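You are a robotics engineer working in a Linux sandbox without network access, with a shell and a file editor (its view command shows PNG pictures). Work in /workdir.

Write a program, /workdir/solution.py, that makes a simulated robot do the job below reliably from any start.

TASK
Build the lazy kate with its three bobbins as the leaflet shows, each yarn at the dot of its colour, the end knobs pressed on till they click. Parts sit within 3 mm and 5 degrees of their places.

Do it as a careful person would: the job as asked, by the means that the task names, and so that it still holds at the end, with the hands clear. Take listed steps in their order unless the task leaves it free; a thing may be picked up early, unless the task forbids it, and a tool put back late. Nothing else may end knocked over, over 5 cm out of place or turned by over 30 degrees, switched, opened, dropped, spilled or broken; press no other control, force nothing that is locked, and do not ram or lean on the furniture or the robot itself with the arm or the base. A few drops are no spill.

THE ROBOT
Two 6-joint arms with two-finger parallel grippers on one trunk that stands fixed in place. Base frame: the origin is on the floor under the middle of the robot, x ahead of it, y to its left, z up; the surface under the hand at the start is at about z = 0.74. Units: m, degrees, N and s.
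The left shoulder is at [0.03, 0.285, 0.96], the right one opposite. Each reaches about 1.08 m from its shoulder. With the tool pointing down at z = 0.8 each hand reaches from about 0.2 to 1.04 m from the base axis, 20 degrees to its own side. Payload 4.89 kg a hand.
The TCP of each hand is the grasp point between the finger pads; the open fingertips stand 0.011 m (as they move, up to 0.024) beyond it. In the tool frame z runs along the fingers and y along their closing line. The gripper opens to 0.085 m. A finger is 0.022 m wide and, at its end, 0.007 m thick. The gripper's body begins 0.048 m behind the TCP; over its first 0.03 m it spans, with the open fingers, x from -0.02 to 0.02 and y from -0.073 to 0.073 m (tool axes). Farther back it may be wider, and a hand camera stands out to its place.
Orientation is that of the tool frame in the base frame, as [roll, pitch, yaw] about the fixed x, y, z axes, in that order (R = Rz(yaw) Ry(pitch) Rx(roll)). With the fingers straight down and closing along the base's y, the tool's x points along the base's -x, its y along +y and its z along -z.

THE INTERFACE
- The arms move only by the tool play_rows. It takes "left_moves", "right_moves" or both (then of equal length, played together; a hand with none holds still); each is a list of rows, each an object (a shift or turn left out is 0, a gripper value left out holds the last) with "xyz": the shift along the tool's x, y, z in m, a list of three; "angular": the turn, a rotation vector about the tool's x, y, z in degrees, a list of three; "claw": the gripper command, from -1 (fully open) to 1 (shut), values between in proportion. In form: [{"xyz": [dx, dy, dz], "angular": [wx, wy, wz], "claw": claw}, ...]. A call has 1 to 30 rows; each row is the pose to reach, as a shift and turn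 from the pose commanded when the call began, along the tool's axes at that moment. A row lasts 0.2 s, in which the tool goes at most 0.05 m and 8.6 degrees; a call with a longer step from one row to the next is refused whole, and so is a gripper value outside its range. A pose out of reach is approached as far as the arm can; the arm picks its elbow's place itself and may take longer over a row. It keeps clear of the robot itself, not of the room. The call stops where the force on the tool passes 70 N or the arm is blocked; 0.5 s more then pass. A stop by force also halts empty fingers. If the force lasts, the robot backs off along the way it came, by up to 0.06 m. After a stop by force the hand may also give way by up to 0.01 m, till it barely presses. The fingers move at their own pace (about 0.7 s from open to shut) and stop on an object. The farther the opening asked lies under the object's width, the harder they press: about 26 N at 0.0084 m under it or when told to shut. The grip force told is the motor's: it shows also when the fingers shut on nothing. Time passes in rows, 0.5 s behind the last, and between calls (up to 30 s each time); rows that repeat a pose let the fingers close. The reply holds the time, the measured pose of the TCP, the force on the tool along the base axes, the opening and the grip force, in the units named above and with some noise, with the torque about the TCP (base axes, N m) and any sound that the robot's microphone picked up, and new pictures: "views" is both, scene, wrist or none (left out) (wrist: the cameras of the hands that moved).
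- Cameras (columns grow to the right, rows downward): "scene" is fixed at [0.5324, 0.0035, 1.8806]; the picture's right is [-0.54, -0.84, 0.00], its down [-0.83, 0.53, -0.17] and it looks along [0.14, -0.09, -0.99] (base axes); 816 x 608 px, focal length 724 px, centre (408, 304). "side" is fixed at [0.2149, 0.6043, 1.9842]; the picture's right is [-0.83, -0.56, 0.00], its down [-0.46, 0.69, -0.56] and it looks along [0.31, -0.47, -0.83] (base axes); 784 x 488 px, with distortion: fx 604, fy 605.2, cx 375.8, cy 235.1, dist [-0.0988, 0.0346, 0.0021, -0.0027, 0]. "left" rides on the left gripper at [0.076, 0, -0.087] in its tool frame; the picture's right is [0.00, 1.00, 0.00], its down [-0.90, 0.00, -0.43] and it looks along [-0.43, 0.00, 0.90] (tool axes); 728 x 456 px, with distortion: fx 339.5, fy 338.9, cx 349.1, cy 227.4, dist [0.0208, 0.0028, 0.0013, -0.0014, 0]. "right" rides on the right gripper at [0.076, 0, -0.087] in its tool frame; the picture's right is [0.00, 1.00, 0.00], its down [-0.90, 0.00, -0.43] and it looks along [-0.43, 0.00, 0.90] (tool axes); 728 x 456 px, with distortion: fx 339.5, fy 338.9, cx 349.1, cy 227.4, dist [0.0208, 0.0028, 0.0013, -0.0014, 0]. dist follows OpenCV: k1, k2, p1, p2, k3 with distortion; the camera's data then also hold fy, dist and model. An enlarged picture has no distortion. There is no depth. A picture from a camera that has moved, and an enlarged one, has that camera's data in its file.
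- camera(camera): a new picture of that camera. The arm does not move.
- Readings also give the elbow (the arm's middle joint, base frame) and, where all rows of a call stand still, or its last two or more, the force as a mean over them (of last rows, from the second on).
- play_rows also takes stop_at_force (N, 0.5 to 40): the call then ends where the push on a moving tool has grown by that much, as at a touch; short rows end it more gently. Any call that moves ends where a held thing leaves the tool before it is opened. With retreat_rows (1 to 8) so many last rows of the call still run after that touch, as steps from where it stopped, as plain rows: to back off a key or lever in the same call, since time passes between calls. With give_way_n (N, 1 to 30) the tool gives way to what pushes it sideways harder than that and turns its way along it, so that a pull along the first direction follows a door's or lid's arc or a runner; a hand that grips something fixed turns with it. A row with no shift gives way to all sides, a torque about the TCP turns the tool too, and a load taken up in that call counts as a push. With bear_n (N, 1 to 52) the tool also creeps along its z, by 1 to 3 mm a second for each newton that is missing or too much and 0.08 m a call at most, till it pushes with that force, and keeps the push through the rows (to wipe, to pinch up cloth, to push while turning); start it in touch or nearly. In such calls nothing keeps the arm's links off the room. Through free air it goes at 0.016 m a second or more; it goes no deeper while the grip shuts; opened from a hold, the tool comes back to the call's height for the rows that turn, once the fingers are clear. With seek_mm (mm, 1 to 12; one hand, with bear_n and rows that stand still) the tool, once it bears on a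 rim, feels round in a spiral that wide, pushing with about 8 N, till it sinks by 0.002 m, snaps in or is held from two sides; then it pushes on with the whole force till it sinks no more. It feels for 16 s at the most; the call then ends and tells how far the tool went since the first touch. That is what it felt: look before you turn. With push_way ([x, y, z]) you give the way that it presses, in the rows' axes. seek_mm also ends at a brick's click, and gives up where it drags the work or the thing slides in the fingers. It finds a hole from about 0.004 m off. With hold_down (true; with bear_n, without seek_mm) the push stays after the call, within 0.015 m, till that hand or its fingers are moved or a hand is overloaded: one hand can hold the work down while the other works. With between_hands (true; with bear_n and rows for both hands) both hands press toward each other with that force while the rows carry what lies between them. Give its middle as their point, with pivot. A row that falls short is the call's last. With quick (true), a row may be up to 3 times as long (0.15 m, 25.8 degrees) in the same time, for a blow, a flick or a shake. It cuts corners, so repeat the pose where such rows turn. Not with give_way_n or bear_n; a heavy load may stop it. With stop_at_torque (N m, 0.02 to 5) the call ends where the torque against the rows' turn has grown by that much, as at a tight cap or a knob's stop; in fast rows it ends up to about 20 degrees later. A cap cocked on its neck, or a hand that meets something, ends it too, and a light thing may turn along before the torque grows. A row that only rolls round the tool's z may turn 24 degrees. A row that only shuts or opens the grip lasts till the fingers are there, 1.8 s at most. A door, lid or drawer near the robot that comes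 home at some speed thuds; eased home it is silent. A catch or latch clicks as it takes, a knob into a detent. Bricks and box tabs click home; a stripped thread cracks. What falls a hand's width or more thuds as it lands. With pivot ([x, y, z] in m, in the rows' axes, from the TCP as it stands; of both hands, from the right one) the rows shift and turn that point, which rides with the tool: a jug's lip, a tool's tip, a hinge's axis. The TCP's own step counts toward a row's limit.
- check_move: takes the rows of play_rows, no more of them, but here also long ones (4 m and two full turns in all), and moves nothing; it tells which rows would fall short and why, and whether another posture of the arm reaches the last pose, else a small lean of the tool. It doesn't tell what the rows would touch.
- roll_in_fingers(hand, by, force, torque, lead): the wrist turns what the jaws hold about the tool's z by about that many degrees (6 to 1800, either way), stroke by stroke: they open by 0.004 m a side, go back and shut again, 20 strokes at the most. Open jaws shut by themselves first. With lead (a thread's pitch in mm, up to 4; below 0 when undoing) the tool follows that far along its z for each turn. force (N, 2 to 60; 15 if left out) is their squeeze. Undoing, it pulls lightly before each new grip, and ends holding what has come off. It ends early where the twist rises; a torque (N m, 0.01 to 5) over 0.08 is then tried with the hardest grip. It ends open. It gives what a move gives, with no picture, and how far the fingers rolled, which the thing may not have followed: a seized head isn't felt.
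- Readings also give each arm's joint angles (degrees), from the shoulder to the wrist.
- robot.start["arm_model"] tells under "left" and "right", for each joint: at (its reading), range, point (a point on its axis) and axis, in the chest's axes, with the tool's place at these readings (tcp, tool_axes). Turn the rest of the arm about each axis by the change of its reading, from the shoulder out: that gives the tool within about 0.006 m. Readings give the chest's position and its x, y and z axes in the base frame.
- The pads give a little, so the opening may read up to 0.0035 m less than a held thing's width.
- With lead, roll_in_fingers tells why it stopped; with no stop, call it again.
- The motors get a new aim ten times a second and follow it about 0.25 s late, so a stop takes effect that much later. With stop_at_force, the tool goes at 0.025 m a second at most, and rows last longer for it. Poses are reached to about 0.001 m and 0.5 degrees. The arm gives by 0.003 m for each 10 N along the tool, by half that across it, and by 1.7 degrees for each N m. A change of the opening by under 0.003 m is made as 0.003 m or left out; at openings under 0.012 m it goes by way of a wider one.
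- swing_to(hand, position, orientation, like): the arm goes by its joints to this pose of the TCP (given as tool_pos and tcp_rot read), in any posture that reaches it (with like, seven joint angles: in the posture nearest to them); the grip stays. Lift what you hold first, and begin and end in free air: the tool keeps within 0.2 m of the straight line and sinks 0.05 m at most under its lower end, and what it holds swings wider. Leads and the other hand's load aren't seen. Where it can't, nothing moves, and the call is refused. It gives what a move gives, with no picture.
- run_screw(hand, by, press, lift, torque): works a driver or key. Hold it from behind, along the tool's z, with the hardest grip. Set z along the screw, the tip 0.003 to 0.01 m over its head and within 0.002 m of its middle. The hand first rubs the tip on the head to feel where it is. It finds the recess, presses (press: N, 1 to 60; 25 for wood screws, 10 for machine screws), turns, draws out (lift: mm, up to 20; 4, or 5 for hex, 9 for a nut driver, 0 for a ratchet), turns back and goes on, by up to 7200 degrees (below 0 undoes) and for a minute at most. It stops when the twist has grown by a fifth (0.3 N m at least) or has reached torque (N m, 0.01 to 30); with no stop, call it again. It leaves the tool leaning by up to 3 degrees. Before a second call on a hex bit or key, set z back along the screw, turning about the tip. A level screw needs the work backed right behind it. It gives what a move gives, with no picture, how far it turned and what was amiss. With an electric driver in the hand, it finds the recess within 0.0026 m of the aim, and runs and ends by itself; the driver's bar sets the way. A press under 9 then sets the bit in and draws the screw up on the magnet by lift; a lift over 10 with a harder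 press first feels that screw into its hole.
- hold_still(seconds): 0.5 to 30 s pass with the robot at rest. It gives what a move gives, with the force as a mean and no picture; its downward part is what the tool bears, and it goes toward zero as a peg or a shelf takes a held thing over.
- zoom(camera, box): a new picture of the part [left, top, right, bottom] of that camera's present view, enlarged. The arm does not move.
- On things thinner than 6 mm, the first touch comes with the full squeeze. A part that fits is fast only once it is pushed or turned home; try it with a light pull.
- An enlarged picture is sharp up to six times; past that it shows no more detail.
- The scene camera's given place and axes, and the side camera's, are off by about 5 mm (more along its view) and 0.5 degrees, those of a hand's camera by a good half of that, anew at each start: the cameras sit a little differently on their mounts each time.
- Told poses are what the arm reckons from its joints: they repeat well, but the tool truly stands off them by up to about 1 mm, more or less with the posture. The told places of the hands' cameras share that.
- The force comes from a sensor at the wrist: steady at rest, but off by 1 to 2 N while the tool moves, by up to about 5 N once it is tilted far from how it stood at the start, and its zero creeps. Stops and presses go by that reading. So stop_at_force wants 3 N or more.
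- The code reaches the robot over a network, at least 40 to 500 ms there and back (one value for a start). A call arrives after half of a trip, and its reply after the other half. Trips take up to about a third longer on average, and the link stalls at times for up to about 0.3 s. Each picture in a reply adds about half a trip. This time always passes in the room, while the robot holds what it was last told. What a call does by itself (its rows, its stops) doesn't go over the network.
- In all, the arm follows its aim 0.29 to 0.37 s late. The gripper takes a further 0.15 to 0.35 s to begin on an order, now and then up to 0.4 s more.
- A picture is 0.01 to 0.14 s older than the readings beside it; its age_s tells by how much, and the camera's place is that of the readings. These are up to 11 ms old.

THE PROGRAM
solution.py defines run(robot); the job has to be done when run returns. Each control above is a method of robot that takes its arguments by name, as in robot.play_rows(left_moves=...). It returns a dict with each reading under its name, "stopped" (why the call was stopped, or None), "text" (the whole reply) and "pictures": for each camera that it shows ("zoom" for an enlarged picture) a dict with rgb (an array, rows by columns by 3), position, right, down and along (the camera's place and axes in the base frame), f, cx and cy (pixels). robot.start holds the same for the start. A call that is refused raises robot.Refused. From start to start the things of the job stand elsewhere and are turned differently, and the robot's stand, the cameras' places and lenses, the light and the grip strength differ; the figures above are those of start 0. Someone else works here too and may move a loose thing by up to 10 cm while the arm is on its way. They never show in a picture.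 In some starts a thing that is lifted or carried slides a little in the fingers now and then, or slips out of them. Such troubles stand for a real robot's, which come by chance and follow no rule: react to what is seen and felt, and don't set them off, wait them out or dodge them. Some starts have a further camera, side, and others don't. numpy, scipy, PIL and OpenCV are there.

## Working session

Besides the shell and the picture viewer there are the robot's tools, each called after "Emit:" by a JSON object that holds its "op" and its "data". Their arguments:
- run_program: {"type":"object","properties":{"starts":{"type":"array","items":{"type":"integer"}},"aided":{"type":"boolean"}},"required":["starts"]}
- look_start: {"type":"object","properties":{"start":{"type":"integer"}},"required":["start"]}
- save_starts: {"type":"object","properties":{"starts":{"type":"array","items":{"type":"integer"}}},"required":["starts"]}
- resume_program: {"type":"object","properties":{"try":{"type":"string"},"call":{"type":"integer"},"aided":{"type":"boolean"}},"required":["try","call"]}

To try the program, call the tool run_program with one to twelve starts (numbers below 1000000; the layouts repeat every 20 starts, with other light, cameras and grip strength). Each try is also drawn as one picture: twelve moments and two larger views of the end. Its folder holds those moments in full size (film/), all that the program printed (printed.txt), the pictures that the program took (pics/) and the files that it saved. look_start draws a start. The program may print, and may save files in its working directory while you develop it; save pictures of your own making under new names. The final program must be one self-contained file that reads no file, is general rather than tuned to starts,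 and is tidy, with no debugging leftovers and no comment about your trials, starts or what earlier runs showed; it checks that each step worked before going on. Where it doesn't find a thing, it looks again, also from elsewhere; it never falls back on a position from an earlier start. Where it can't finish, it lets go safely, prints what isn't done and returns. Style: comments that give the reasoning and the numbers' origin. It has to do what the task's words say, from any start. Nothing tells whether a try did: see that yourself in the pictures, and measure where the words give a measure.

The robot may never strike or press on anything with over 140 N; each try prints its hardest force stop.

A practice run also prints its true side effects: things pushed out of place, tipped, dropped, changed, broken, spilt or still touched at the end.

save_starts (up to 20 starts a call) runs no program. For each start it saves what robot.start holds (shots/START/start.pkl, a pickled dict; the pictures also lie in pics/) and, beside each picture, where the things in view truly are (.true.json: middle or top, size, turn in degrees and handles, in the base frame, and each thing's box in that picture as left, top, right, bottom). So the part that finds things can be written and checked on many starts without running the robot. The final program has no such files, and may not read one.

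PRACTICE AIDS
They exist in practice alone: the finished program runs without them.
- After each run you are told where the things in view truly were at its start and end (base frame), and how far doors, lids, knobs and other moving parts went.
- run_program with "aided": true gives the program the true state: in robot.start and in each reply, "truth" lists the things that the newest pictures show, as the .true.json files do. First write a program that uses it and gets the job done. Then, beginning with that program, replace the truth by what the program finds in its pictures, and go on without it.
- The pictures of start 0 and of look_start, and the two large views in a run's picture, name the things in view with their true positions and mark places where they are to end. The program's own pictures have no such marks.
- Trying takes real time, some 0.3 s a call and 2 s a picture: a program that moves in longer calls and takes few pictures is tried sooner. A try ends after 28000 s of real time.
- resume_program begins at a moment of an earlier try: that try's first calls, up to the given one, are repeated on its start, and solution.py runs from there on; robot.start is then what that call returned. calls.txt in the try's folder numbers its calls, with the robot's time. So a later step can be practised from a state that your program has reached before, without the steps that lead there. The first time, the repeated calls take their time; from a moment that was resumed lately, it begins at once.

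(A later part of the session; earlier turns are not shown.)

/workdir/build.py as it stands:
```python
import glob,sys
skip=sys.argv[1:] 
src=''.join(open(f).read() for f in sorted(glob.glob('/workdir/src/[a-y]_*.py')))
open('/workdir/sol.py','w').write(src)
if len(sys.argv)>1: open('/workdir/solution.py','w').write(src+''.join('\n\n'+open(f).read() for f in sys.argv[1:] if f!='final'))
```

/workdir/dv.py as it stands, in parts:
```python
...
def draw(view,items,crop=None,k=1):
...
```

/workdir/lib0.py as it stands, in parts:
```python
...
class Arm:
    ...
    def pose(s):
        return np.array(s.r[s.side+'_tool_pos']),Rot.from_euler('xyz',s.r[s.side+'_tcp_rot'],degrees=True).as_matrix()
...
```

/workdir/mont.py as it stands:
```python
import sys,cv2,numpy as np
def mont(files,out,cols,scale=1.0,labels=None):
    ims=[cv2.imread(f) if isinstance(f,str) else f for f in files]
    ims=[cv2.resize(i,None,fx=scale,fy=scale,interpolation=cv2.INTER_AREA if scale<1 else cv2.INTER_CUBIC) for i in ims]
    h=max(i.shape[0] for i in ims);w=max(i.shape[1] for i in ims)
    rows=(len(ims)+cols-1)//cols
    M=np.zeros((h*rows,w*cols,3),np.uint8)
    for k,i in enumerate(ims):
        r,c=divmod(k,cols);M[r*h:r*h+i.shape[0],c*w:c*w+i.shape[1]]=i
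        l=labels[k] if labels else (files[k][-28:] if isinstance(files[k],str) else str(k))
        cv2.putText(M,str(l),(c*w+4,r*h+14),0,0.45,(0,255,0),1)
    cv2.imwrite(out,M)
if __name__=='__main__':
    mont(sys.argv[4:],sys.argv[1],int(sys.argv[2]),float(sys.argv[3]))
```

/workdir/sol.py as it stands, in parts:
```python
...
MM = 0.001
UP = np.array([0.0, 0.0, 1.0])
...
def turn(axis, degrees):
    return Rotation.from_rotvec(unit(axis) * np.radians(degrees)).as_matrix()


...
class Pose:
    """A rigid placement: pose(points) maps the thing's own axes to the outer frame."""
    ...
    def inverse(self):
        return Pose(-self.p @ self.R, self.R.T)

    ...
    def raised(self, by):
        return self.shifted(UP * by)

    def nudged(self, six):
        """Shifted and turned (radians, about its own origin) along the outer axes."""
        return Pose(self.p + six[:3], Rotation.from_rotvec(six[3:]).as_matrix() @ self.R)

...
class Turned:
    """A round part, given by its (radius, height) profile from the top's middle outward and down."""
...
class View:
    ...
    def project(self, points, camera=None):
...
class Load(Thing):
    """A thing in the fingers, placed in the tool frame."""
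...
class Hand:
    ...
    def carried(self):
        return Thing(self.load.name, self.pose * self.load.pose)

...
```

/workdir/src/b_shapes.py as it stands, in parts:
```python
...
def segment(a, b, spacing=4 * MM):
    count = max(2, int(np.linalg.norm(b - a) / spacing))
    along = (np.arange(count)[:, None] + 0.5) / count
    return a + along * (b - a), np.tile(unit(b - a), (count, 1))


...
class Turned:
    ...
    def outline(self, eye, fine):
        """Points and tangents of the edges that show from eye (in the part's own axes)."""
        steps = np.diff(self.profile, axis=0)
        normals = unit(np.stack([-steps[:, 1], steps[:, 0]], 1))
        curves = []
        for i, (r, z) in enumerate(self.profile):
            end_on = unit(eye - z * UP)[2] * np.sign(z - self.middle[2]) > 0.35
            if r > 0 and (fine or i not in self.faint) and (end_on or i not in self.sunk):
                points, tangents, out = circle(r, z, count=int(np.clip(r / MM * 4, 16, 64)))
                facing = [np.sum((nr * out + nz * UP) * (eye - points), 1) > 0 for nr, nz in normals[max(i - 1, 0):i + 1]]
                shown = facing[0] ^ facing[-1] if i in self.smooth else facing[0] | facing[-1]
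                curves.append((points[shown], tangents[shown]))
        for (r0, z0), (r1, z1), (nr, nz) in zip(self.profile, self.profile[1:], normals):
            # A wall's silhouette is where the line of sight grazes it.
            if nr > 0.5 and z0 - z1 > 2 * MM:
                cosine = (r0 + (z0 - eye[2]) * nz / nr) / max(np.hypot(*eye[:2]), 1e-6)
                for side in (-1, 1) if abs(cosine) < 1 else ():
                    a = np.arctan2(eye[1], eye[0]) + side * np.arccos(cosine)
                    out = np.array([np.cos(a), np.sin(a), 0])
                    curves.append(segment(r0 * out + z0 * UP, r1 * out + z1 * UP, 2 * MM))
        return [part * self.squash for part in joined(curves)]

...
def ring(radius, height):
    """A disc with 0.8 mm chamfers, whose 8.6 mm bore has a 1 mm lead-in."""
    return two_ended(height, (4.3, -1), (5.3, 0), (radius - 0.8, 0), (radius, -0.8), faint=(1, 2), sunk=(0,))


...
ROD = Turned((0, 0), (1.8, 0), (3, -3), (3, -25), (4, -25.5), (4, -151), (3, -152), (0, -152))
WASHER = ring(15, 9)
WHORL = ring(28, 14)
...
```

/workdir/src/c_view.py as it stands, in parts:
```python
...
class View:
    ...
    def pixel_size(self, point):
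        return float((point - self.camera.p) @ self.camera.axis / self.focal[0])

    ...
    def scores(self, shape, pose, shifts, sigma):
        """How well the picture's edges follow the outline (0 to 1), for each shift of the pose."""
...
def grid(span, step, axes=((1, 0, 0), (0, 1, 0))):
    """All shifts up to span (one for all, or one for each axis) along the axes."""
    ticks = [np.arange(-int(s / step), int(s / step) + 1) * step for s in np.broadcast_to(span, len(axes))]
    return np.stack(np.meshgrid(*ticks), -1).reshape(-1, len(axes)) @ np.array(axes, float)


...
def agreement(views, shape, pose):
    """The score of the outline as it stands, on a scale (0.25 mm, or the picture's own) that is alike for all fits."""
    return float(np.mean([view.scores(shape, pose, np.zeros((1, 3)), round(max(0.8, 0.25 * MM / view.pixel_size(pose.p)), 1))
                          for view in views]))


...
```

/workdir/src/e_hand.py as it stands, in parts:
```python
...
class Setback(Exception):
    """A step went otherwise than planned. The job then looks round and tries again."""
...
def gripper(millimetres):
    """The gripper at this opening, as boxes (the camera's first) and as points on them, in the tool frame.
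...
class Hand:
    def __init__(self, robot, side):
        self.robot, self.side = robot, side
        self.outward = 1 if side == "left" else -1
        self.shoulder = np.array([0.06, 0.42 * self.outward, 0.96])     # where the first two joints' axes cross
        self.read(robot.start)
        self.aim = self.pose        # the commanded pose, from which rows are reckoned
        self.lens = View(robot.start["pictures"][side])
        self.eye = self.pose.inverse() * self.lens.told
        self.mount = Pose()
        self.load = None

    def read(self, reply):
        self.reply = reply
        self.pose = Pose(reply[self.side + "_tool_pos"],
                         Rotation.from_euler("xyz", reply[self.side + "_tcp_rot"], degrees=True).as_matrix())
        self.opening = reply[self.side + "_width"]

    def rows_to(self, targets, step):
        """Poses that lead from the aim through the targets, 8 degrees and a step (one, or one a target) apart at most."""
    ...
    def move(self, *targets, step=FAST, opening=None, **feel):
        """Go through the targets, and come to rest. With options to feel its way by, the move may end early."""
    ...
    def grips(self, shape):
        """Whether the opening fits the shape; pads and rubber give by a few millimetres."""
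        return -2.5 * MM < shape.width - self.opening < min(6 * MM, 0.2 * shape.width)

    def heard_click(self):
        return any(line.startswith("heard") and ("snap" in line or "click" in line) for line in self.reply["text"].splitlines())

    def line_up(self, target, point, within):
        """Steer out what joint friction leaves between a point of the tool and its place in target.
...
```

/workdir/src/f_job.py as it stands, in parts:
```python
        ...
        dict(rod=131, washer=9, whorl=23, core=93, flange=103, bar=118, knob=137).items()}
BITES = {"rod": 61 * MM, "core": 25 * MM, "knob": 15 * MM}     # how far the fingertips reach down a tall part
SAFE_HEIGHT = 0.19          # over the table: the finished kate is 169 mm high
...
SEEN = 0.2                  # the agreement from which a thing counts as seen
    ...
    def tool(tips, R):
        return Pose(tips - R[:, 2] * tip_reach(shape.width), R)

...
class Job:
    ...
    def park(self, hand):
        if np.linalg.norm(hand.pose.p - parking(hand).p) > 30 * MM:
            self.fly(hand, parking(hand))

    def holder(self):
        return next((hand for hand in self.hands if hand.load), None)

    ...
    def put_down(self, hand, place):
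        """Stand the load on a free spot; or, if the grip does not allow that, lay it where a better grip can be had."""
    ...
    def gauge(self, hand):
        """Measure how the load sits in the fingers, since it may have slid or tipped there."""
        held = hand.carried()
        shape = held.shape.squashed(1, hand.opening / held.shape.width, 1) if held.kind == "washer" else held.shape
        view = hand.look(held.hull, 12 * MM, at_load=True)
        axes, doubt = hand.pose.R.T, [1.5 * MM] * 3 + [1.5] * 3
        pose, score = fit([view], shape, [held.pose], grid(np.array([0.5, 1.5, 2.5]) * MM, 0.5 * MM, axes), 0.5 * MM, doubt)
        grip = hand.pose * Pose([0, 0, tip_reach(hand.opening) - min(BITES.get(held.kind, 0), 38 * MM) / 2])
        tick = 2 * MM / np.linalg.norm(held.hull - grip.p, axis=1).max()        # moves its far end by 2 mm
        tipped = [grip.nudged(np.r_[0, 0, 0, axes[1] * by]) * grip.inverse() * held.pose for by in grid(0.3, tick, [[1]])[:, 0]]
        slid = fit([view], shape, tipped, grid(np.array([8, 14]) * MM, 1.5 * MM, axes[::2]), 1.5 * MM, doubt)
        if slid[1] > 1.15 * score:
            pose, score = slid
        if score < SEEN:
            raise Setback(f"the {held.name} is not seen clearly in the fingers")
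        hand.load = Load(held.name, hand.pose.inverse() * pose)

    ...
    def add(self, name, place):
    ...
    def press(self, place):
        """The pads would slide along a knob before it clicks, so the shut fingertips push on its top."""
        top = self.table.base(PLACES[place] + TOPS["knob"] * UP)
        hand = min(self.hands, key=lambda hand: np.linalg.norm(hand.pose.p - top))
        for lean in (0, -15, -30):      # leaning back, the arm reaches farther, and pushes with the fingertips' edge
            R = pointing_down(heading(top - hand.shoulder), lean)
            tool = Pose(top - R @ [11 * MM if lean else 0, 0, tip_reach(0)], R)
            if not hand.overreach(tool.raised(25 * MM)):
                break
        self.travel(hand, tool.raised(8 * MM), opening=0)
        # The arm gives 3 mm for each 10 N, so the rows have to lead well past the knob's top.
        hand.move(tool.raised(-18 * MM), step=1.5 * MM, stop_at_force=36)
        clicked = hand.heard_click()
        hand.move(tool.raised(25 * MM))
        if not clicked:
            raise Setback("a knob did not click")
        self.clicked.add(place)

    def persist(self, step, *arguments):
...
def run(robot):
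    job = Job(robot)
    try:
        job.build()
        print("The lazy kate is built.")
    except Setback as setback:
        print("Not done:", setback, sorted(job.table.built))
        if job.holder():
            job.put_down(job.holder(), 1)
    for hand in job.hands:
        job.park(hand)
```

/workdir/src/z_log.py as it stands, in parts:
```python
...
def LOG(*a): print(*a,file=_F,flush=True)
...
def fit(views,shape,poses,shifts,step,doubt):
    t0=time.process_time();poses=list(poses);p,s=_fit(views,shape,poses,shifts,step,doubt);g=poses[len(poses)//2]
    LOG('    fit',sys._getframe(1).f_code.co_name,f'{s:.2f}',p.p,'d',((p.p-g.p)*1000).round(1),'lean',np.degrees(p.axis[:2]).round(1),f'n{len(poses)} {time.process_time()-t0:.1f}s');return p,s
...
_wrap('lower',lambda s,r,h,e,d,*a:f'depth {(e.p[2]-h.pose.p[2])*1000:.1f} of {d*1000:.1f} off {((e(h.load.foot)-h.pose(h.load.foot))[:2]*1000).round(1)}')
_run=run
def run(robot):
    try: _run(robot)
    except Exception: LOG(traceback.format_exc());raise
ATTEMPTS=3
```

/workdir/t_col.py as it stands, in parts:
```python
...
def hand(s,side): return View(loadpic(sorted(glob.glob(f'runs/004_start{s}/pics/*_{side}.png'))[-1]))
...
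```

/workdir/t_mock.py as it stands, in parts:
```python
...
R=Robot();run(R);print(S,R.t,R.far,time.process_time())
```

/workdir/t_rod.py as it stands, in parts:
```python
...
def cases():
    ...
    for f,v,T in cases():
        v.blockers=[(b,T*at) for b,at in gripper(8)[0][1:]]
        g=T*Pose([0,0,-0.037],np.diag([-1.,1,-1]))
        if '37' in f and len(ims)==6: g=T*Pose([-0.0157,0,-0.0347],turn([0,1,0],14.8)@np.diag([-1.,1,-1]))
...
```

View /workdir/v/a.png

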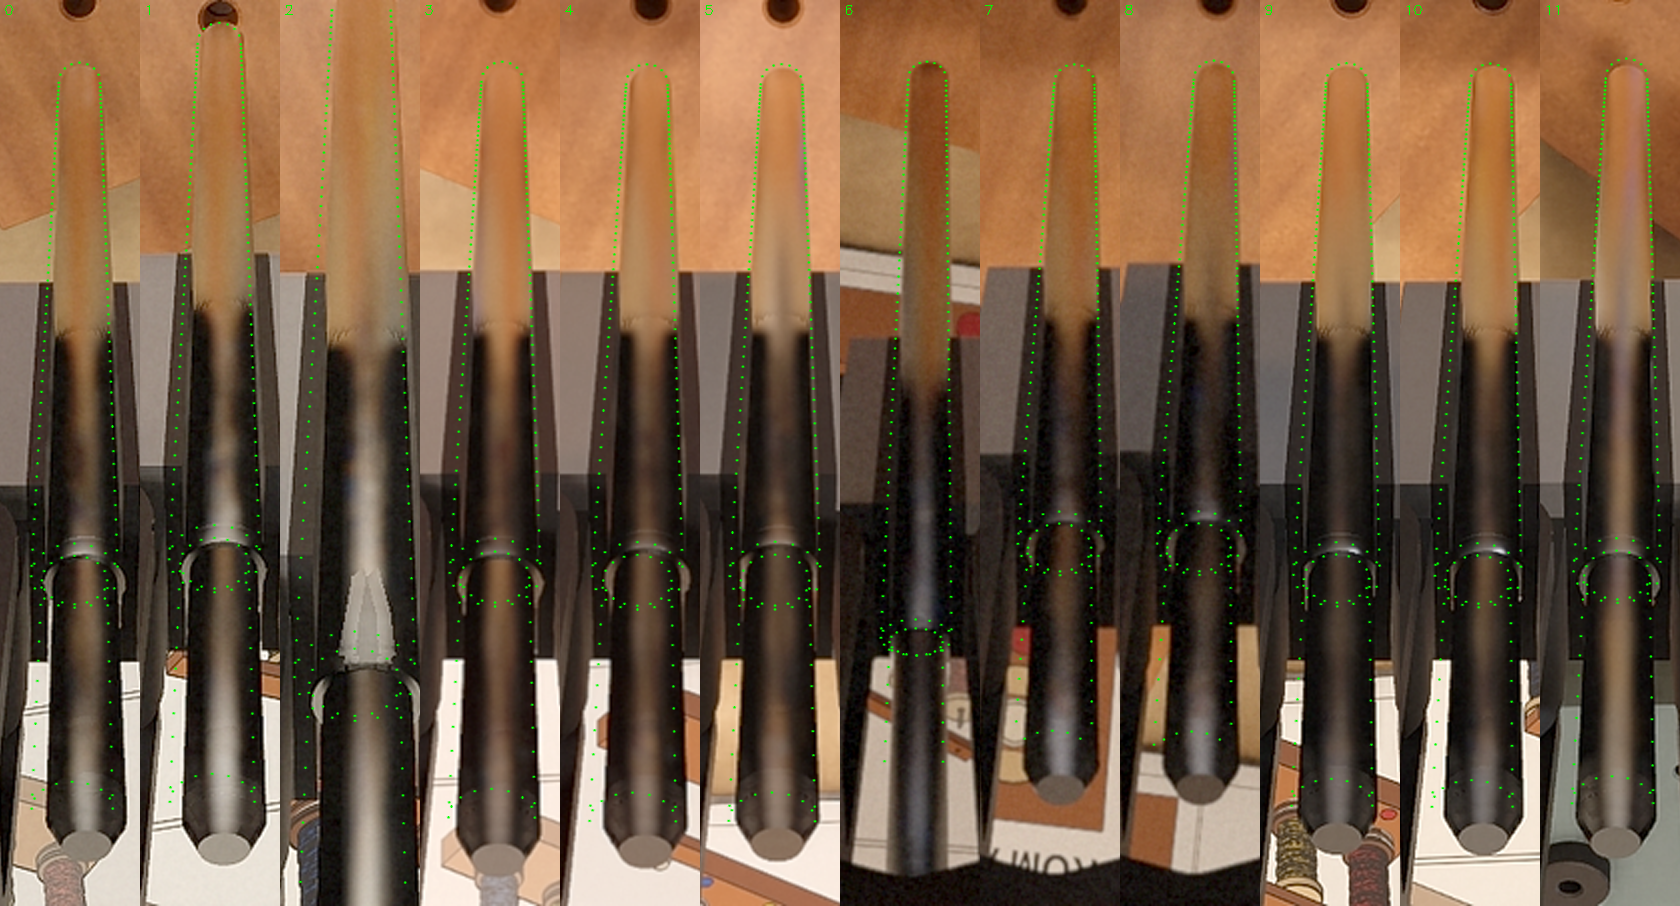

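```bash
cd /workdir && python - <<'E'
def rep(f,a,b):
    s=open(f).read();assert a in s,(f,a);open(f,'w').write(s.replace(a,b))
rep('src/c_view.py','''    """The score of the outline as it stands, on a scale (0.25 mm, or the picture's own) that is alike for all fits."""
    return float(np.mean([view.scores(shape, pose, np.zeros((1, 3)), round(max(0.8, 0.25 * MM / view.pixel_size(pose.p)), 1))
                          for view in views]))''','''    """The outline's score in the view that bears it out least, on a scale (0.25 mm) that is alike for all fits."""
    return float(min(view.scores(shape, pose, np.zeros((1, 3)), round(max(0.8, 0.25 * MM / view.pixel_size(pose.p)), 1))[0]
                     for view in views))''')
rep('src/b_shapes.py','''curves.append(segment(r0 * out + z0 * UP, r1 * out + z1 * UP, 2 * MM))''','''curves.append(segment(r0 * out + z0 * UP, r1 * out + z1 * UP, max(2 * MM, (z0 - z1) / 20)))''')
rep('src/e_hand.py','''        return -2.5 * MM < shape.width - self.opening < min(6 * MM, 0.2 * shape.width)''','''        return -2.5 * MM < shape.width - self.opening < (10 * MM if shape is WASHER else 4 * MM)''')
rep('src/e_hand.py','''[0][1:]]
''','''[0][4 if at_load else 1:]]
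''')
rep('src/e_hand.py','''        self.opening = reply[self.side + "_width"]
''','''        self.opening = reply[self.side + "_width"]
        self.clicks += sum(line.startswith("heard") and ("snap" in line or "click" in line) for line in reply["text"].splitlines())
''')
rep('src/e_hand.py','''        self.read(robot.start)
''','''        self.clicks = 0
        self.read(robot.start)
''')
rep('src/e_hand.py','''    def heard_click(self):
        return any(line.startswith("heard") and ("snap" in line or "click" in line) for line in self.reply["text"].splitlines())

''','')
rep('src/f_job.py','''        hand.move(tool.raised(-18 * MM), step=1.5 * MM, stop_at_force=36)
        clicked = hand.heard_click()
        hand.move(tool.raised(25 * MM))
        if not clicked:
            raise Setback("a knob did not click")
        self.clicked.add(place)
''','''        hand.clicks = 0
        hand.move(tool.raised(-35 * MM), step=1.5 * MM, stop_at_force=36)
        hand.move(tool.raised(25 * MM))
        if not hand.clicks:
            raise Setback("a knob did not click")
        self.clicked.add(place)
''')
E
python build.py src/z_log.py; cat > t_rod2.py <<'E'
from t_rod import *
for f,v,T in cases():
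    v.blockers=[(b,T*at) for b,at in gripper(8)[0][4:]]
    g=T*Pose([0,0,-0.037],np.diag([-1.,1,-1]))
    if '37/pics/048' in f: g=T*Pose([-0.0157,0,-0.0347],turn([0,1,0],14.8)@np.diag([-1.,1,-1]))
    axes,doubt=T.R.T,[1.5*MM]*3+[1.5]*3
    p,s=fit([v],ROD,[g],grid(np.array([0.5,1.5,2.5])*MM,0.5*MM,axes),0.5*MM,doubt)
    grip=T*Pose([0,0,0.005]);tick=2*MM/0.11
    tipped=[grip.nudged(np.r_[0,0,0,axes[1]*by])*grip.inverse()*g for by in grid(0.3,tick,[[1]])[:,0]]
    out=[]
    for span in ([8,14],[1,14]):
        q,s2=fit([v],ROD,tipped,grid(np.array(span)*MM,1.5*MM,axes[::2]),1.5*MM,doubt);out+=[round(s2,2),(T.inverse()(q(-0.152*UP))*1000).round(1)]
    print(f[-25:],round(s,2),(T.inverse()(p.p)*1000).round(1),(T.inverse()(p(-0.152*UP))*1000).round(1),*out)
E
python t_rod2.py; python -c "
import pickle;s=pickle.load(open('shots/0/start.pkl','rb'));print(s.keys())"; python - <<'E'
import json
print(json.dumps(json.load(open('/workdir/shots/1/pics/000_scene.true.json')))[:1500])
E
```

```text
start21/pics/048_zoom.png 0.3 [ -0.5   1.1 -36.6] [ -2.2   0.5 115.4] 0.3 [-14.3   0.9 126.2] 0.28 [-10.4   1.2 117.7]
start21/pics/060_zoom.png 0.33 [ -0.1   0.9 -37.4] [  0.3   0.6 114.6] 0.24 [-18.7   0.3 120.6] 0.2 [ 24.7  -0.  119.4]
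start21/pics/071_zoom.png 0.29 [ -0.2   0.8 -34.4] [  0.4   0.7 117.6] 0.27 [ -8.8   1.2 127.7] 0.33 [ -3.    0.9 119.2]
start29/pics/047_zoom.png 0.38 [ -1.3   0.5 -36.2] [ -3.1   0.4 115.8] 0.3 [-14.1   0.7 126.5] 0.36 [ -7.9   0.5 113.2]
start29/pics/071_zoom.png 0.38 [ -1.    0.9 -35.6] [ -1.3   0.7 116.4] 0.34 [ -5.5   0.8 127.6] 0.24 [ -6.1   1.1 114.8]
start29/pics/091_zoom.png 0.41 [ -1.    0.4 -35.1] [ -1.5   0.2 116.9] 0.29 [-12.    0.4 126.8] 0.31 [ -3.1   0.2 121.3]
start37/pics/048_zoom.png 0.29 [-16.4   0.5 -33.5] [ 22.8   0.5 113.4] 0.37 [ 22.    0.5 117. ] 0.27 [ 44.5   1.7 104. ]
start37/pics/069_zoom.png 0.34 [ -0.7   0.6 -36.2] [ -0.3   0.4 115.8] 0.3 [ -8.    0.3 127.3] 0.2 [-11.6   0.5 127.5]
start37/pics/088_zoom.png 0.37 [ -0.8   0.7 -36. ] [ -1.1   0.4 116. ] 0.22 [ -7.5   0.6 127.4] 0.3 [ -2.5   0.4 120.1]
start39/pics/047_zoom.png 0.37 [ -0.4   0.4 -36.3] [ -0.9   0.1 115.7] 0.3 [ -5.6   0.1 127.5] 0.25 [ -1.8   0.  118. ]
start39/pics/070_zoom.png 0.39 [ -0.2   0.8 -36.4] [ -0.7   0.5 115.6] 0.31 [  1.    0.6 110.4] 0.29 [ -1.9   1.  117.7]
start39/pics/090_zoom.png 0.37 [ -0.7   0.3 -36.6] [ -1.6  -0.  115.4] 0.26 [-22.8  -1.3 124.6] 0.27 [-28.3  -1.4 124.2]
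dict_keys(['stopped', 'text', 'time', 'left_tool_pos', 'left_tcp_rot', 'left_force', 'left_wrist_torque', 'left_width', 'left_gripper_force', 'left_joint angles', 'left_elbow', 'right_tool_pos', 'right_tcp_rot', 'right_force', 'right_wrist_torque', 'right_width', 'right_gripper_force', 'right_joint angles', 'right_elbow', 'chest position', 'chest axes', 'pictures', 'arm_model'])
{"time_s": 0.0, "things": [{"name": "lazy kate base", "centre": [0.636, 0.096, 0.756], "size": [0.29, 0.1, 0.033], "yaw": -157.0, "tilt": 0, "foot_top_z": [0.74, 0.773], "box": [346, 206, 516, 418]}, {"name": "steel rod", "centre": [0.588, 0.288, 0.822], "size": [0.008, 0.008, 0.152], "yaw": -74.0, "tilt": 0, "foot_top_z": [0.746, 0.897], "box": [555, 231, 579, 260]}, {"name": "brake washer", "centre": [0.589, 0.341, 0.772], "size": [0.03, 0.03, 0.009], "yaw": -74.0, "tilt": 0, "foot_top_z": [0.768, 0.777], "box": [585, 240, 607, 262]}, {"name": "grooved whorl", "centre": [0.573, -0.178, 0.759], "size": [0.056, 0.056, 0.014], "yaw": -90.0, "tilt": 0, "foot_top_z": [0.752, 0.766], "box": [210, 274, 251, 315]}, {"name": "wound core", "centre": [0.742, -0.245, 0.787], "size": [0.042, 0.042, 0.07], "yaw": 14.0, "tilt": 0, "foot_top_z": [0.752, 0.822], "box": [167, 403, 211, 437]}, {"name": "bobbin flange", "centre": [0.656, -0.148, 0.757], "size": [0.056, 0.056, 0.01], "yaw": -81.0, "tilt": 0, "foot_top_z": [0.752, 0.762], "box": [238, 329, 279, 370]}, {"name": "steel rod", "centre": [0.641, 0.302, 0.822], "size": [0.008, 0.008, 0.152], "yaw": -74.0, "tilt": 0, "foot_top_z": [0.746, 0.897], "box": [572, 269, 599, 295]}, {"name": "brake washer", "centre": [0.656, 0.36, 0.772], "size": [0.03, 0.03, 0.009], "yaw": -74.0, "tilt": 0, "foot_top_z": [0.768, 0.777], "box": [607, 285, 630, 307]}, {"name": "grooved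 whorl", "centre": [0.573, -0.265, 0.759], "size": [0.056, 0.056, 0.014], "y
```

```bash
cd /workdir && cat > t_rod2.py <<'E'
from t_rod import *
TOP=Turned((0,0),(1.8,0),(3,-3),(3,-6),smooth=(2,3))
FOOT=Turned((4,-139),(4,-151),(3,-152),(0,-152),smooth=(0,))
ims=[];ims2=[]
for f,v,T in cases():
    if '21/pics/071' in f or '37/pics/048' in f: continue
    v.blockers=[]
    g=T*Pose([0,0,-0.037],np.diag([-1.,1,-1]))
    axes=T.R.T;out=[]
    for sh,L,c in ((TOP,ims,0),(FOOT,ims2,-0.150)):
        zs=np.arange(-14,14.1,0.25)*MM
        sh_=grid(np.array([1.5,14])*MM,0.25*MM,axes[1:])
        sc=v.scores(sh,g,sh_,0.9 if sh is TOP else 0.8);b=sh_[sc.argmax()]@T.R
        far=abs((sh_@T.R)[:,2]-b[2])>2*MM
        p,s=fit([v],sh,[g],sh_,0.25*MM,[1e-4,1e-3,2e-3,0,0,0])
        out+=[(b*1000).round(1),round(sc.max(),2),round(sc[far].max(),2),(T.inverse()(p.p)*1000).round(1),round(s,2),'|']
        u=v.project(p([0,0,c]))*4;im=draw(v,[(sh,p)],k=4);y0=max(0,int(u[1])-120);L.append(im[y0:y0+240,int(u[0])-84:int(u[0])+84])
    print(f[-25:],*out)
mont(ims+ims2,'v/a.png',10)
E
python t_rod2.py
```

```text
start21/pics/048_zoom.png [0. 1. 0.] 0.51 0.25 [ -0.    1.1 -36.9] 0.44 | [ -0.    0.5 -13.3] 0.31 0.26 [ -0.    0.5 -51. ] 0.18 |
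start21/pics/060_zoom.png [-0.   0.8 -0.5] 0.64 0.22 [ -0.    0.8 -37.4] 0.57 | [0.  0.8 0.3] 0.58 0.43 [ -0.1   0.6 -36.7] 0.41 |
start29/pics/047_zoom.png [0.  0.5 0. ] 0.55 0.28 [ -0.    0.5 -37. ] 0.51 | [ -0.    0.5 -14. ] 0.43 0.39 [  0.    0.4 -50.8] 0.31 |
start29/pics/071_zoom.png [0.  1.  0.8] 0.59 0.25 [ -0.    0.9 -36.2] 0.53 | [ 0.   0.8 -1.5] 0.6 0.56 [  0.    0.7 -39.4] 0.55 |
start29/pics/091_zoom.png [0.  0.5 1.3] 0.58 0.24 [ -0.    0.4 -35.7] 0.52 | [-0.   0.2 -2.5] 0.68 0.59 [ -0.    0.2 -39.4] 0.66 |
start37/pics/069_zoom.png [0.  0.8 0.3] 0.49 0.25 [ -0.    0.6 -36.7] 0.44 | [-0.   0.3 -0.5] 0.56 0.49 [  0.    0.4 -37.2] 0.53 |
start37/pics/088_zoom.png [-0.   0.8  0.5] 0.54 0.25 [ -0.    0.7 -36.5] 0.43 | [ 0.   0.5 -2. ] 0.69 0.6 [  0.    0.5 -38.9] 0.7 |
start39/pics/047_zoom.png [-0.   0.5  0.5] 0.5 0.24 [  0.    0.4 -36.6] 0.41 | [ 0.  -0.  -1.3] 0.7 0.6 [ -0.    0.1 -38.7] 0.66 |
start39/pics/070_zoom.png [0.  0.8 0.5] 0.66 0.29 [ -0.    0.9 -36.5] 0.58 | [ 0.   0.5 -1.5] 0.67 0.52 [  0.    0.5 -38.3] 0.55 |
start39/pics/090_zoom.png [0.  0.2 0. ] 0.57 0.28 [ -0.1   0.3 -37. ] 0.51 | [-0.  -0.  -3.3] 0.46 0.33 [ -0.2   0.3 -40.2] 0.52 |
```

View /workdir/v/a.png

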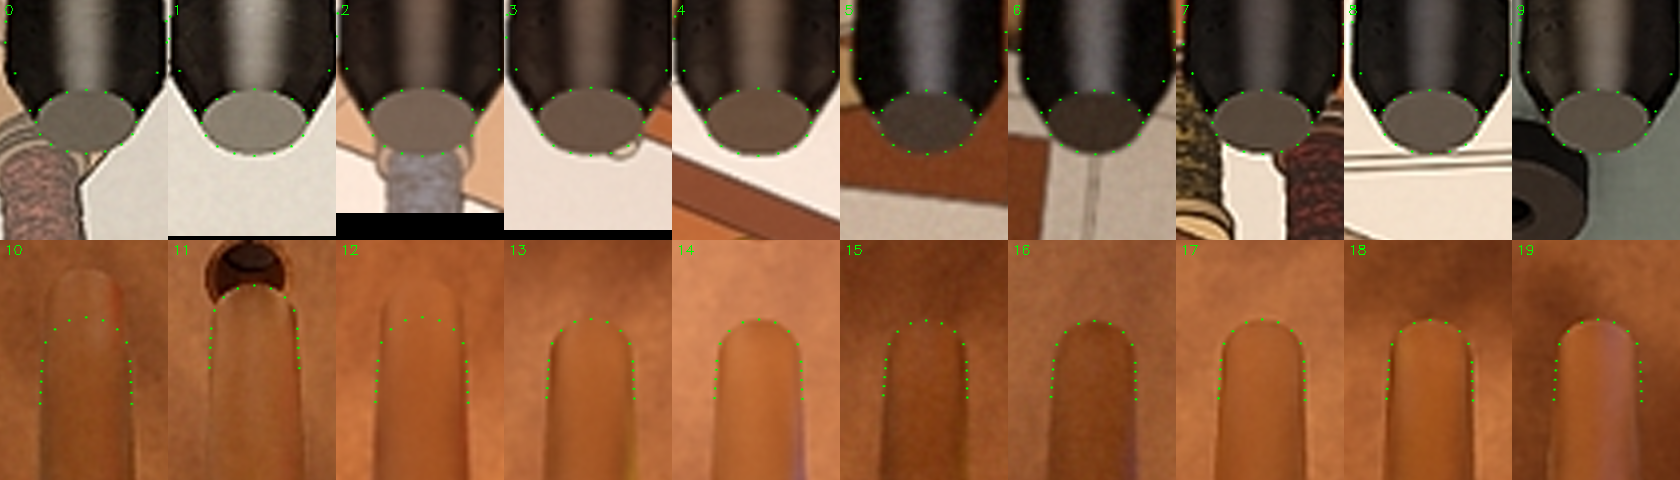

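```bash
cd /workdir && python - <<'E'
def rep(f,a,b):
    s=open(f).read();assert a in s,(f,a);open(f,'w').write(s.replace(a,b))
rep('src/b_shapes.py','''WASHER = ring(15, 9)''','''ROD_HEAD = Turned((0, 0), (1.8, 0), (3, -3), (3, -6), smooth=(2, 3))
WASHER = ring(15, 9)''')
rep('src/f_job.py','"rod": 61 * MM','"rod": 54 * MM')
rep('src/f_job.py','''        axes, doubt = hand.pose.R.T, [1.5 * MM] * 3 + [1.5] * 3
''','''        axes, doubt = hand.pose.R.T, [1.5 * MM] * 3 + [1.5] * 3
        if held.kind == "rod":
            pose, score = fit([view], ROD_HEAD, [held.pose], grid(np.array([1.5, 22]) * MM, 0.25 * MM, [axes[1], held.pose.axis]), 0.25 * MM, [0.2 * MM] * 3 + [0] * 3)
            if score < SEEN:
                raise Setback(f"the {held.name} is not seen clearly in the fingers")
            hand.load = Load(held.name, hand.pose.inverse() * pose)
            return
''')
s=open('src/z_log.py').read()
s=s.replace("_run=run\n",'''import pickle
_LOOKS=[]
_look=Hand.look
class _Spy:
    def __init__(s,r): s._r=r;s.truth=None;s.n=0
    def __getattr__(s,k):
        v=getattr(s._r,k)
        if k in('start','Refused') or not callable(v): return v
        def f(**a):
            s.n+=1;r=v(**a)
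            if k in('zoom','camera'): s.truth=r.get('truth');s.pic={q:w for q,w in list(r['pictures'].values())[0].items() if q!='rgb'}
            return r
        return f
def look(h,*a,**k):
    v=_look(h,*a,**k);who=sys._getframe(1).f_code.co_name
    _LOOKS.append(dict(who=who,n=h.robot.n,side=h.side,pose=(h.pose.p,h.pose.R),opening=h.opening,mount=(h.mount.p,h.mount.R),pic=h.robot.pic,truth=h.robot.truth,load=h.load and (h.load.name,h.load.pose.p,h.load.pose.R)))
    LOG('    look',who,'call',h.robot.n)
    T=h.robot.truth
    if T and who=='gauge':
        T=T['things'] if isinstance(T,dict) else T;m=h.carried().middle
        for t in T:
            if np.linalg.norm(np.array(t['centre'])-m)<0.04: LOG('    TRUTH',t['name'],'d',((np.array(t['centre'])-m)@h.pose.R*1000).round(1),'tilt',t.get('tilt'))
    return v
Hand.look=look
_run=run
''')
s=s.replace("    try: _run(robot)\n    except Exception: LOG(traceback.format_exc());raise\n","    try: _run(_Spy(robot))\n    except Exception: LOG(traceback.format_exc());raise\n    finally: pickle.dump(_LOOKS,open('looks.pkl','wb'))\n")
s=s.replace("ATTEMPTS=3","ATTEMPTS=2")
open('src/z_log.py','w').write(s)
rep('src/f_job.py','''        if job.holder():
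            job.put_down(job.holder(), 1)
    for hand in job.hands:
        job.park(hand)''','''        return
    for hand in job.hands:
        job.park(hand)''')
E
python build.py src/z_log.py; cat t_mock.py; timeout 500 python t_mock.py 3 | tail -5
```

```text
from dv import *
import sys,os
os.makedirs('/tmp/mock',exist_ok=True)
src=open('sol.py').read();S=int(sys.argv[1])
start=pickle.load(open(f'shots/{S}/start.pkl','rb'));scene=loadpic(sorted(glob.glob(f'runs/004_start{S}/pics/*_scene.png'))[-1]);tr=truth(S)
exec(src)
class Robot:
    class Refused(Exception):pass
    def __init__(s):
        s.start=start;s.r={k:v for k,v in start.items() if k!='pictures'};s.r['text']='heard: snap';s.r['stopped']=None;s.t=0
    def play_rows(s,**k):
        side='left' if 'left_moves' in k else 'right';rows=k[side+'_moves'];assert 0<len(rows)<=30
        P=Pose(s.r[side+'_tool_pos'],Rotation.from_euler('xyz',s.r[side+'_tcp_rot'],degrees=True).as_matrix());last=P
        for r in rows:
            Q=P*Pose(r['xyz'],Rotation.from_rotvec(r['angular'],degrees=True).as_matrix());d=last.offset_to(Q);assert np.linalg.norm(d[:3])<=.05 and np.degrees(np.linalg.norm(d[3:]))<=8.6;last=Q
            w_=Q([0,0,-.242])-[.06,.42*(1 if side=='left' else -1),.96];s.far=max(getattr(s,'far',0),np.linalg.norm(w_))
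            if np.linalg.norm(w_)>.906: LOG('FAR',round(np.linalg.norm(w_),3))
            if 'claw' in r:
                w=(1-r['claw'])/2*.085;s.r[side+'_width']=w if w>0 else max(0,s.r[side+'_width']-SPARE)
        s.t+=len(rows)*.2+1;s.r['time']=round(s.t,1)
        s.r[side+'_tool_pos']=Q.p;s.r[side+'_tcp_rot']=Rotation.from_matrix(Q.R).as_euler('xyz',degrees=True);return dict(s.r)
    def check_move(s,**k): return {'text':'ok'}
    def camera(s,camera): return {'pictures':{camera:scene if camera=='scene' else start['pictures'][camera]}}
    def zoom(s,camera,box): return {'pictures':{'zoom':start['pictures'][camera]}}
real=fit
def fit(views,shape,poses,shifts,step,doubt):
    poses=list(poses)
    if views[0].size[0]==scene['rgb'].shape[1] and views[0].camera.p[2]>1.5: return real(views,shape,poses,shifts,step,doubt)
    return poses[len(poses)//2],0.6
def cal(s,h):
    t=[t for t in tr if 'base' in t['name']][0];Q=turn(UP,t['yaw']);s.table.base=Pose(np.r_[t['centre'][:2],0.772]+Q@[0,0.006,0],Q)
    v=View(scene);p,_=real([v],BASE,[s.table.base],grid(.024,.002),.002,[.01,.01,.015,.5,.5,1]);v.camera=s.table.base*p.inverse()*v.camera
    return [v]
Job.calibrate=cal
Job.locate=lambda s,v,t,span:t
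os.chdir('/tmp/mock');exec(open('/workdir/src/z_log.py').read().replace("'log.txt'",f"'log{S}.txt'"))
R=Robot();run(R);print(S,R.t,R.far,time.process_time())
The lazy kate is built.
3 464.8000000000001 0.8930847767003707 8.918935149
```

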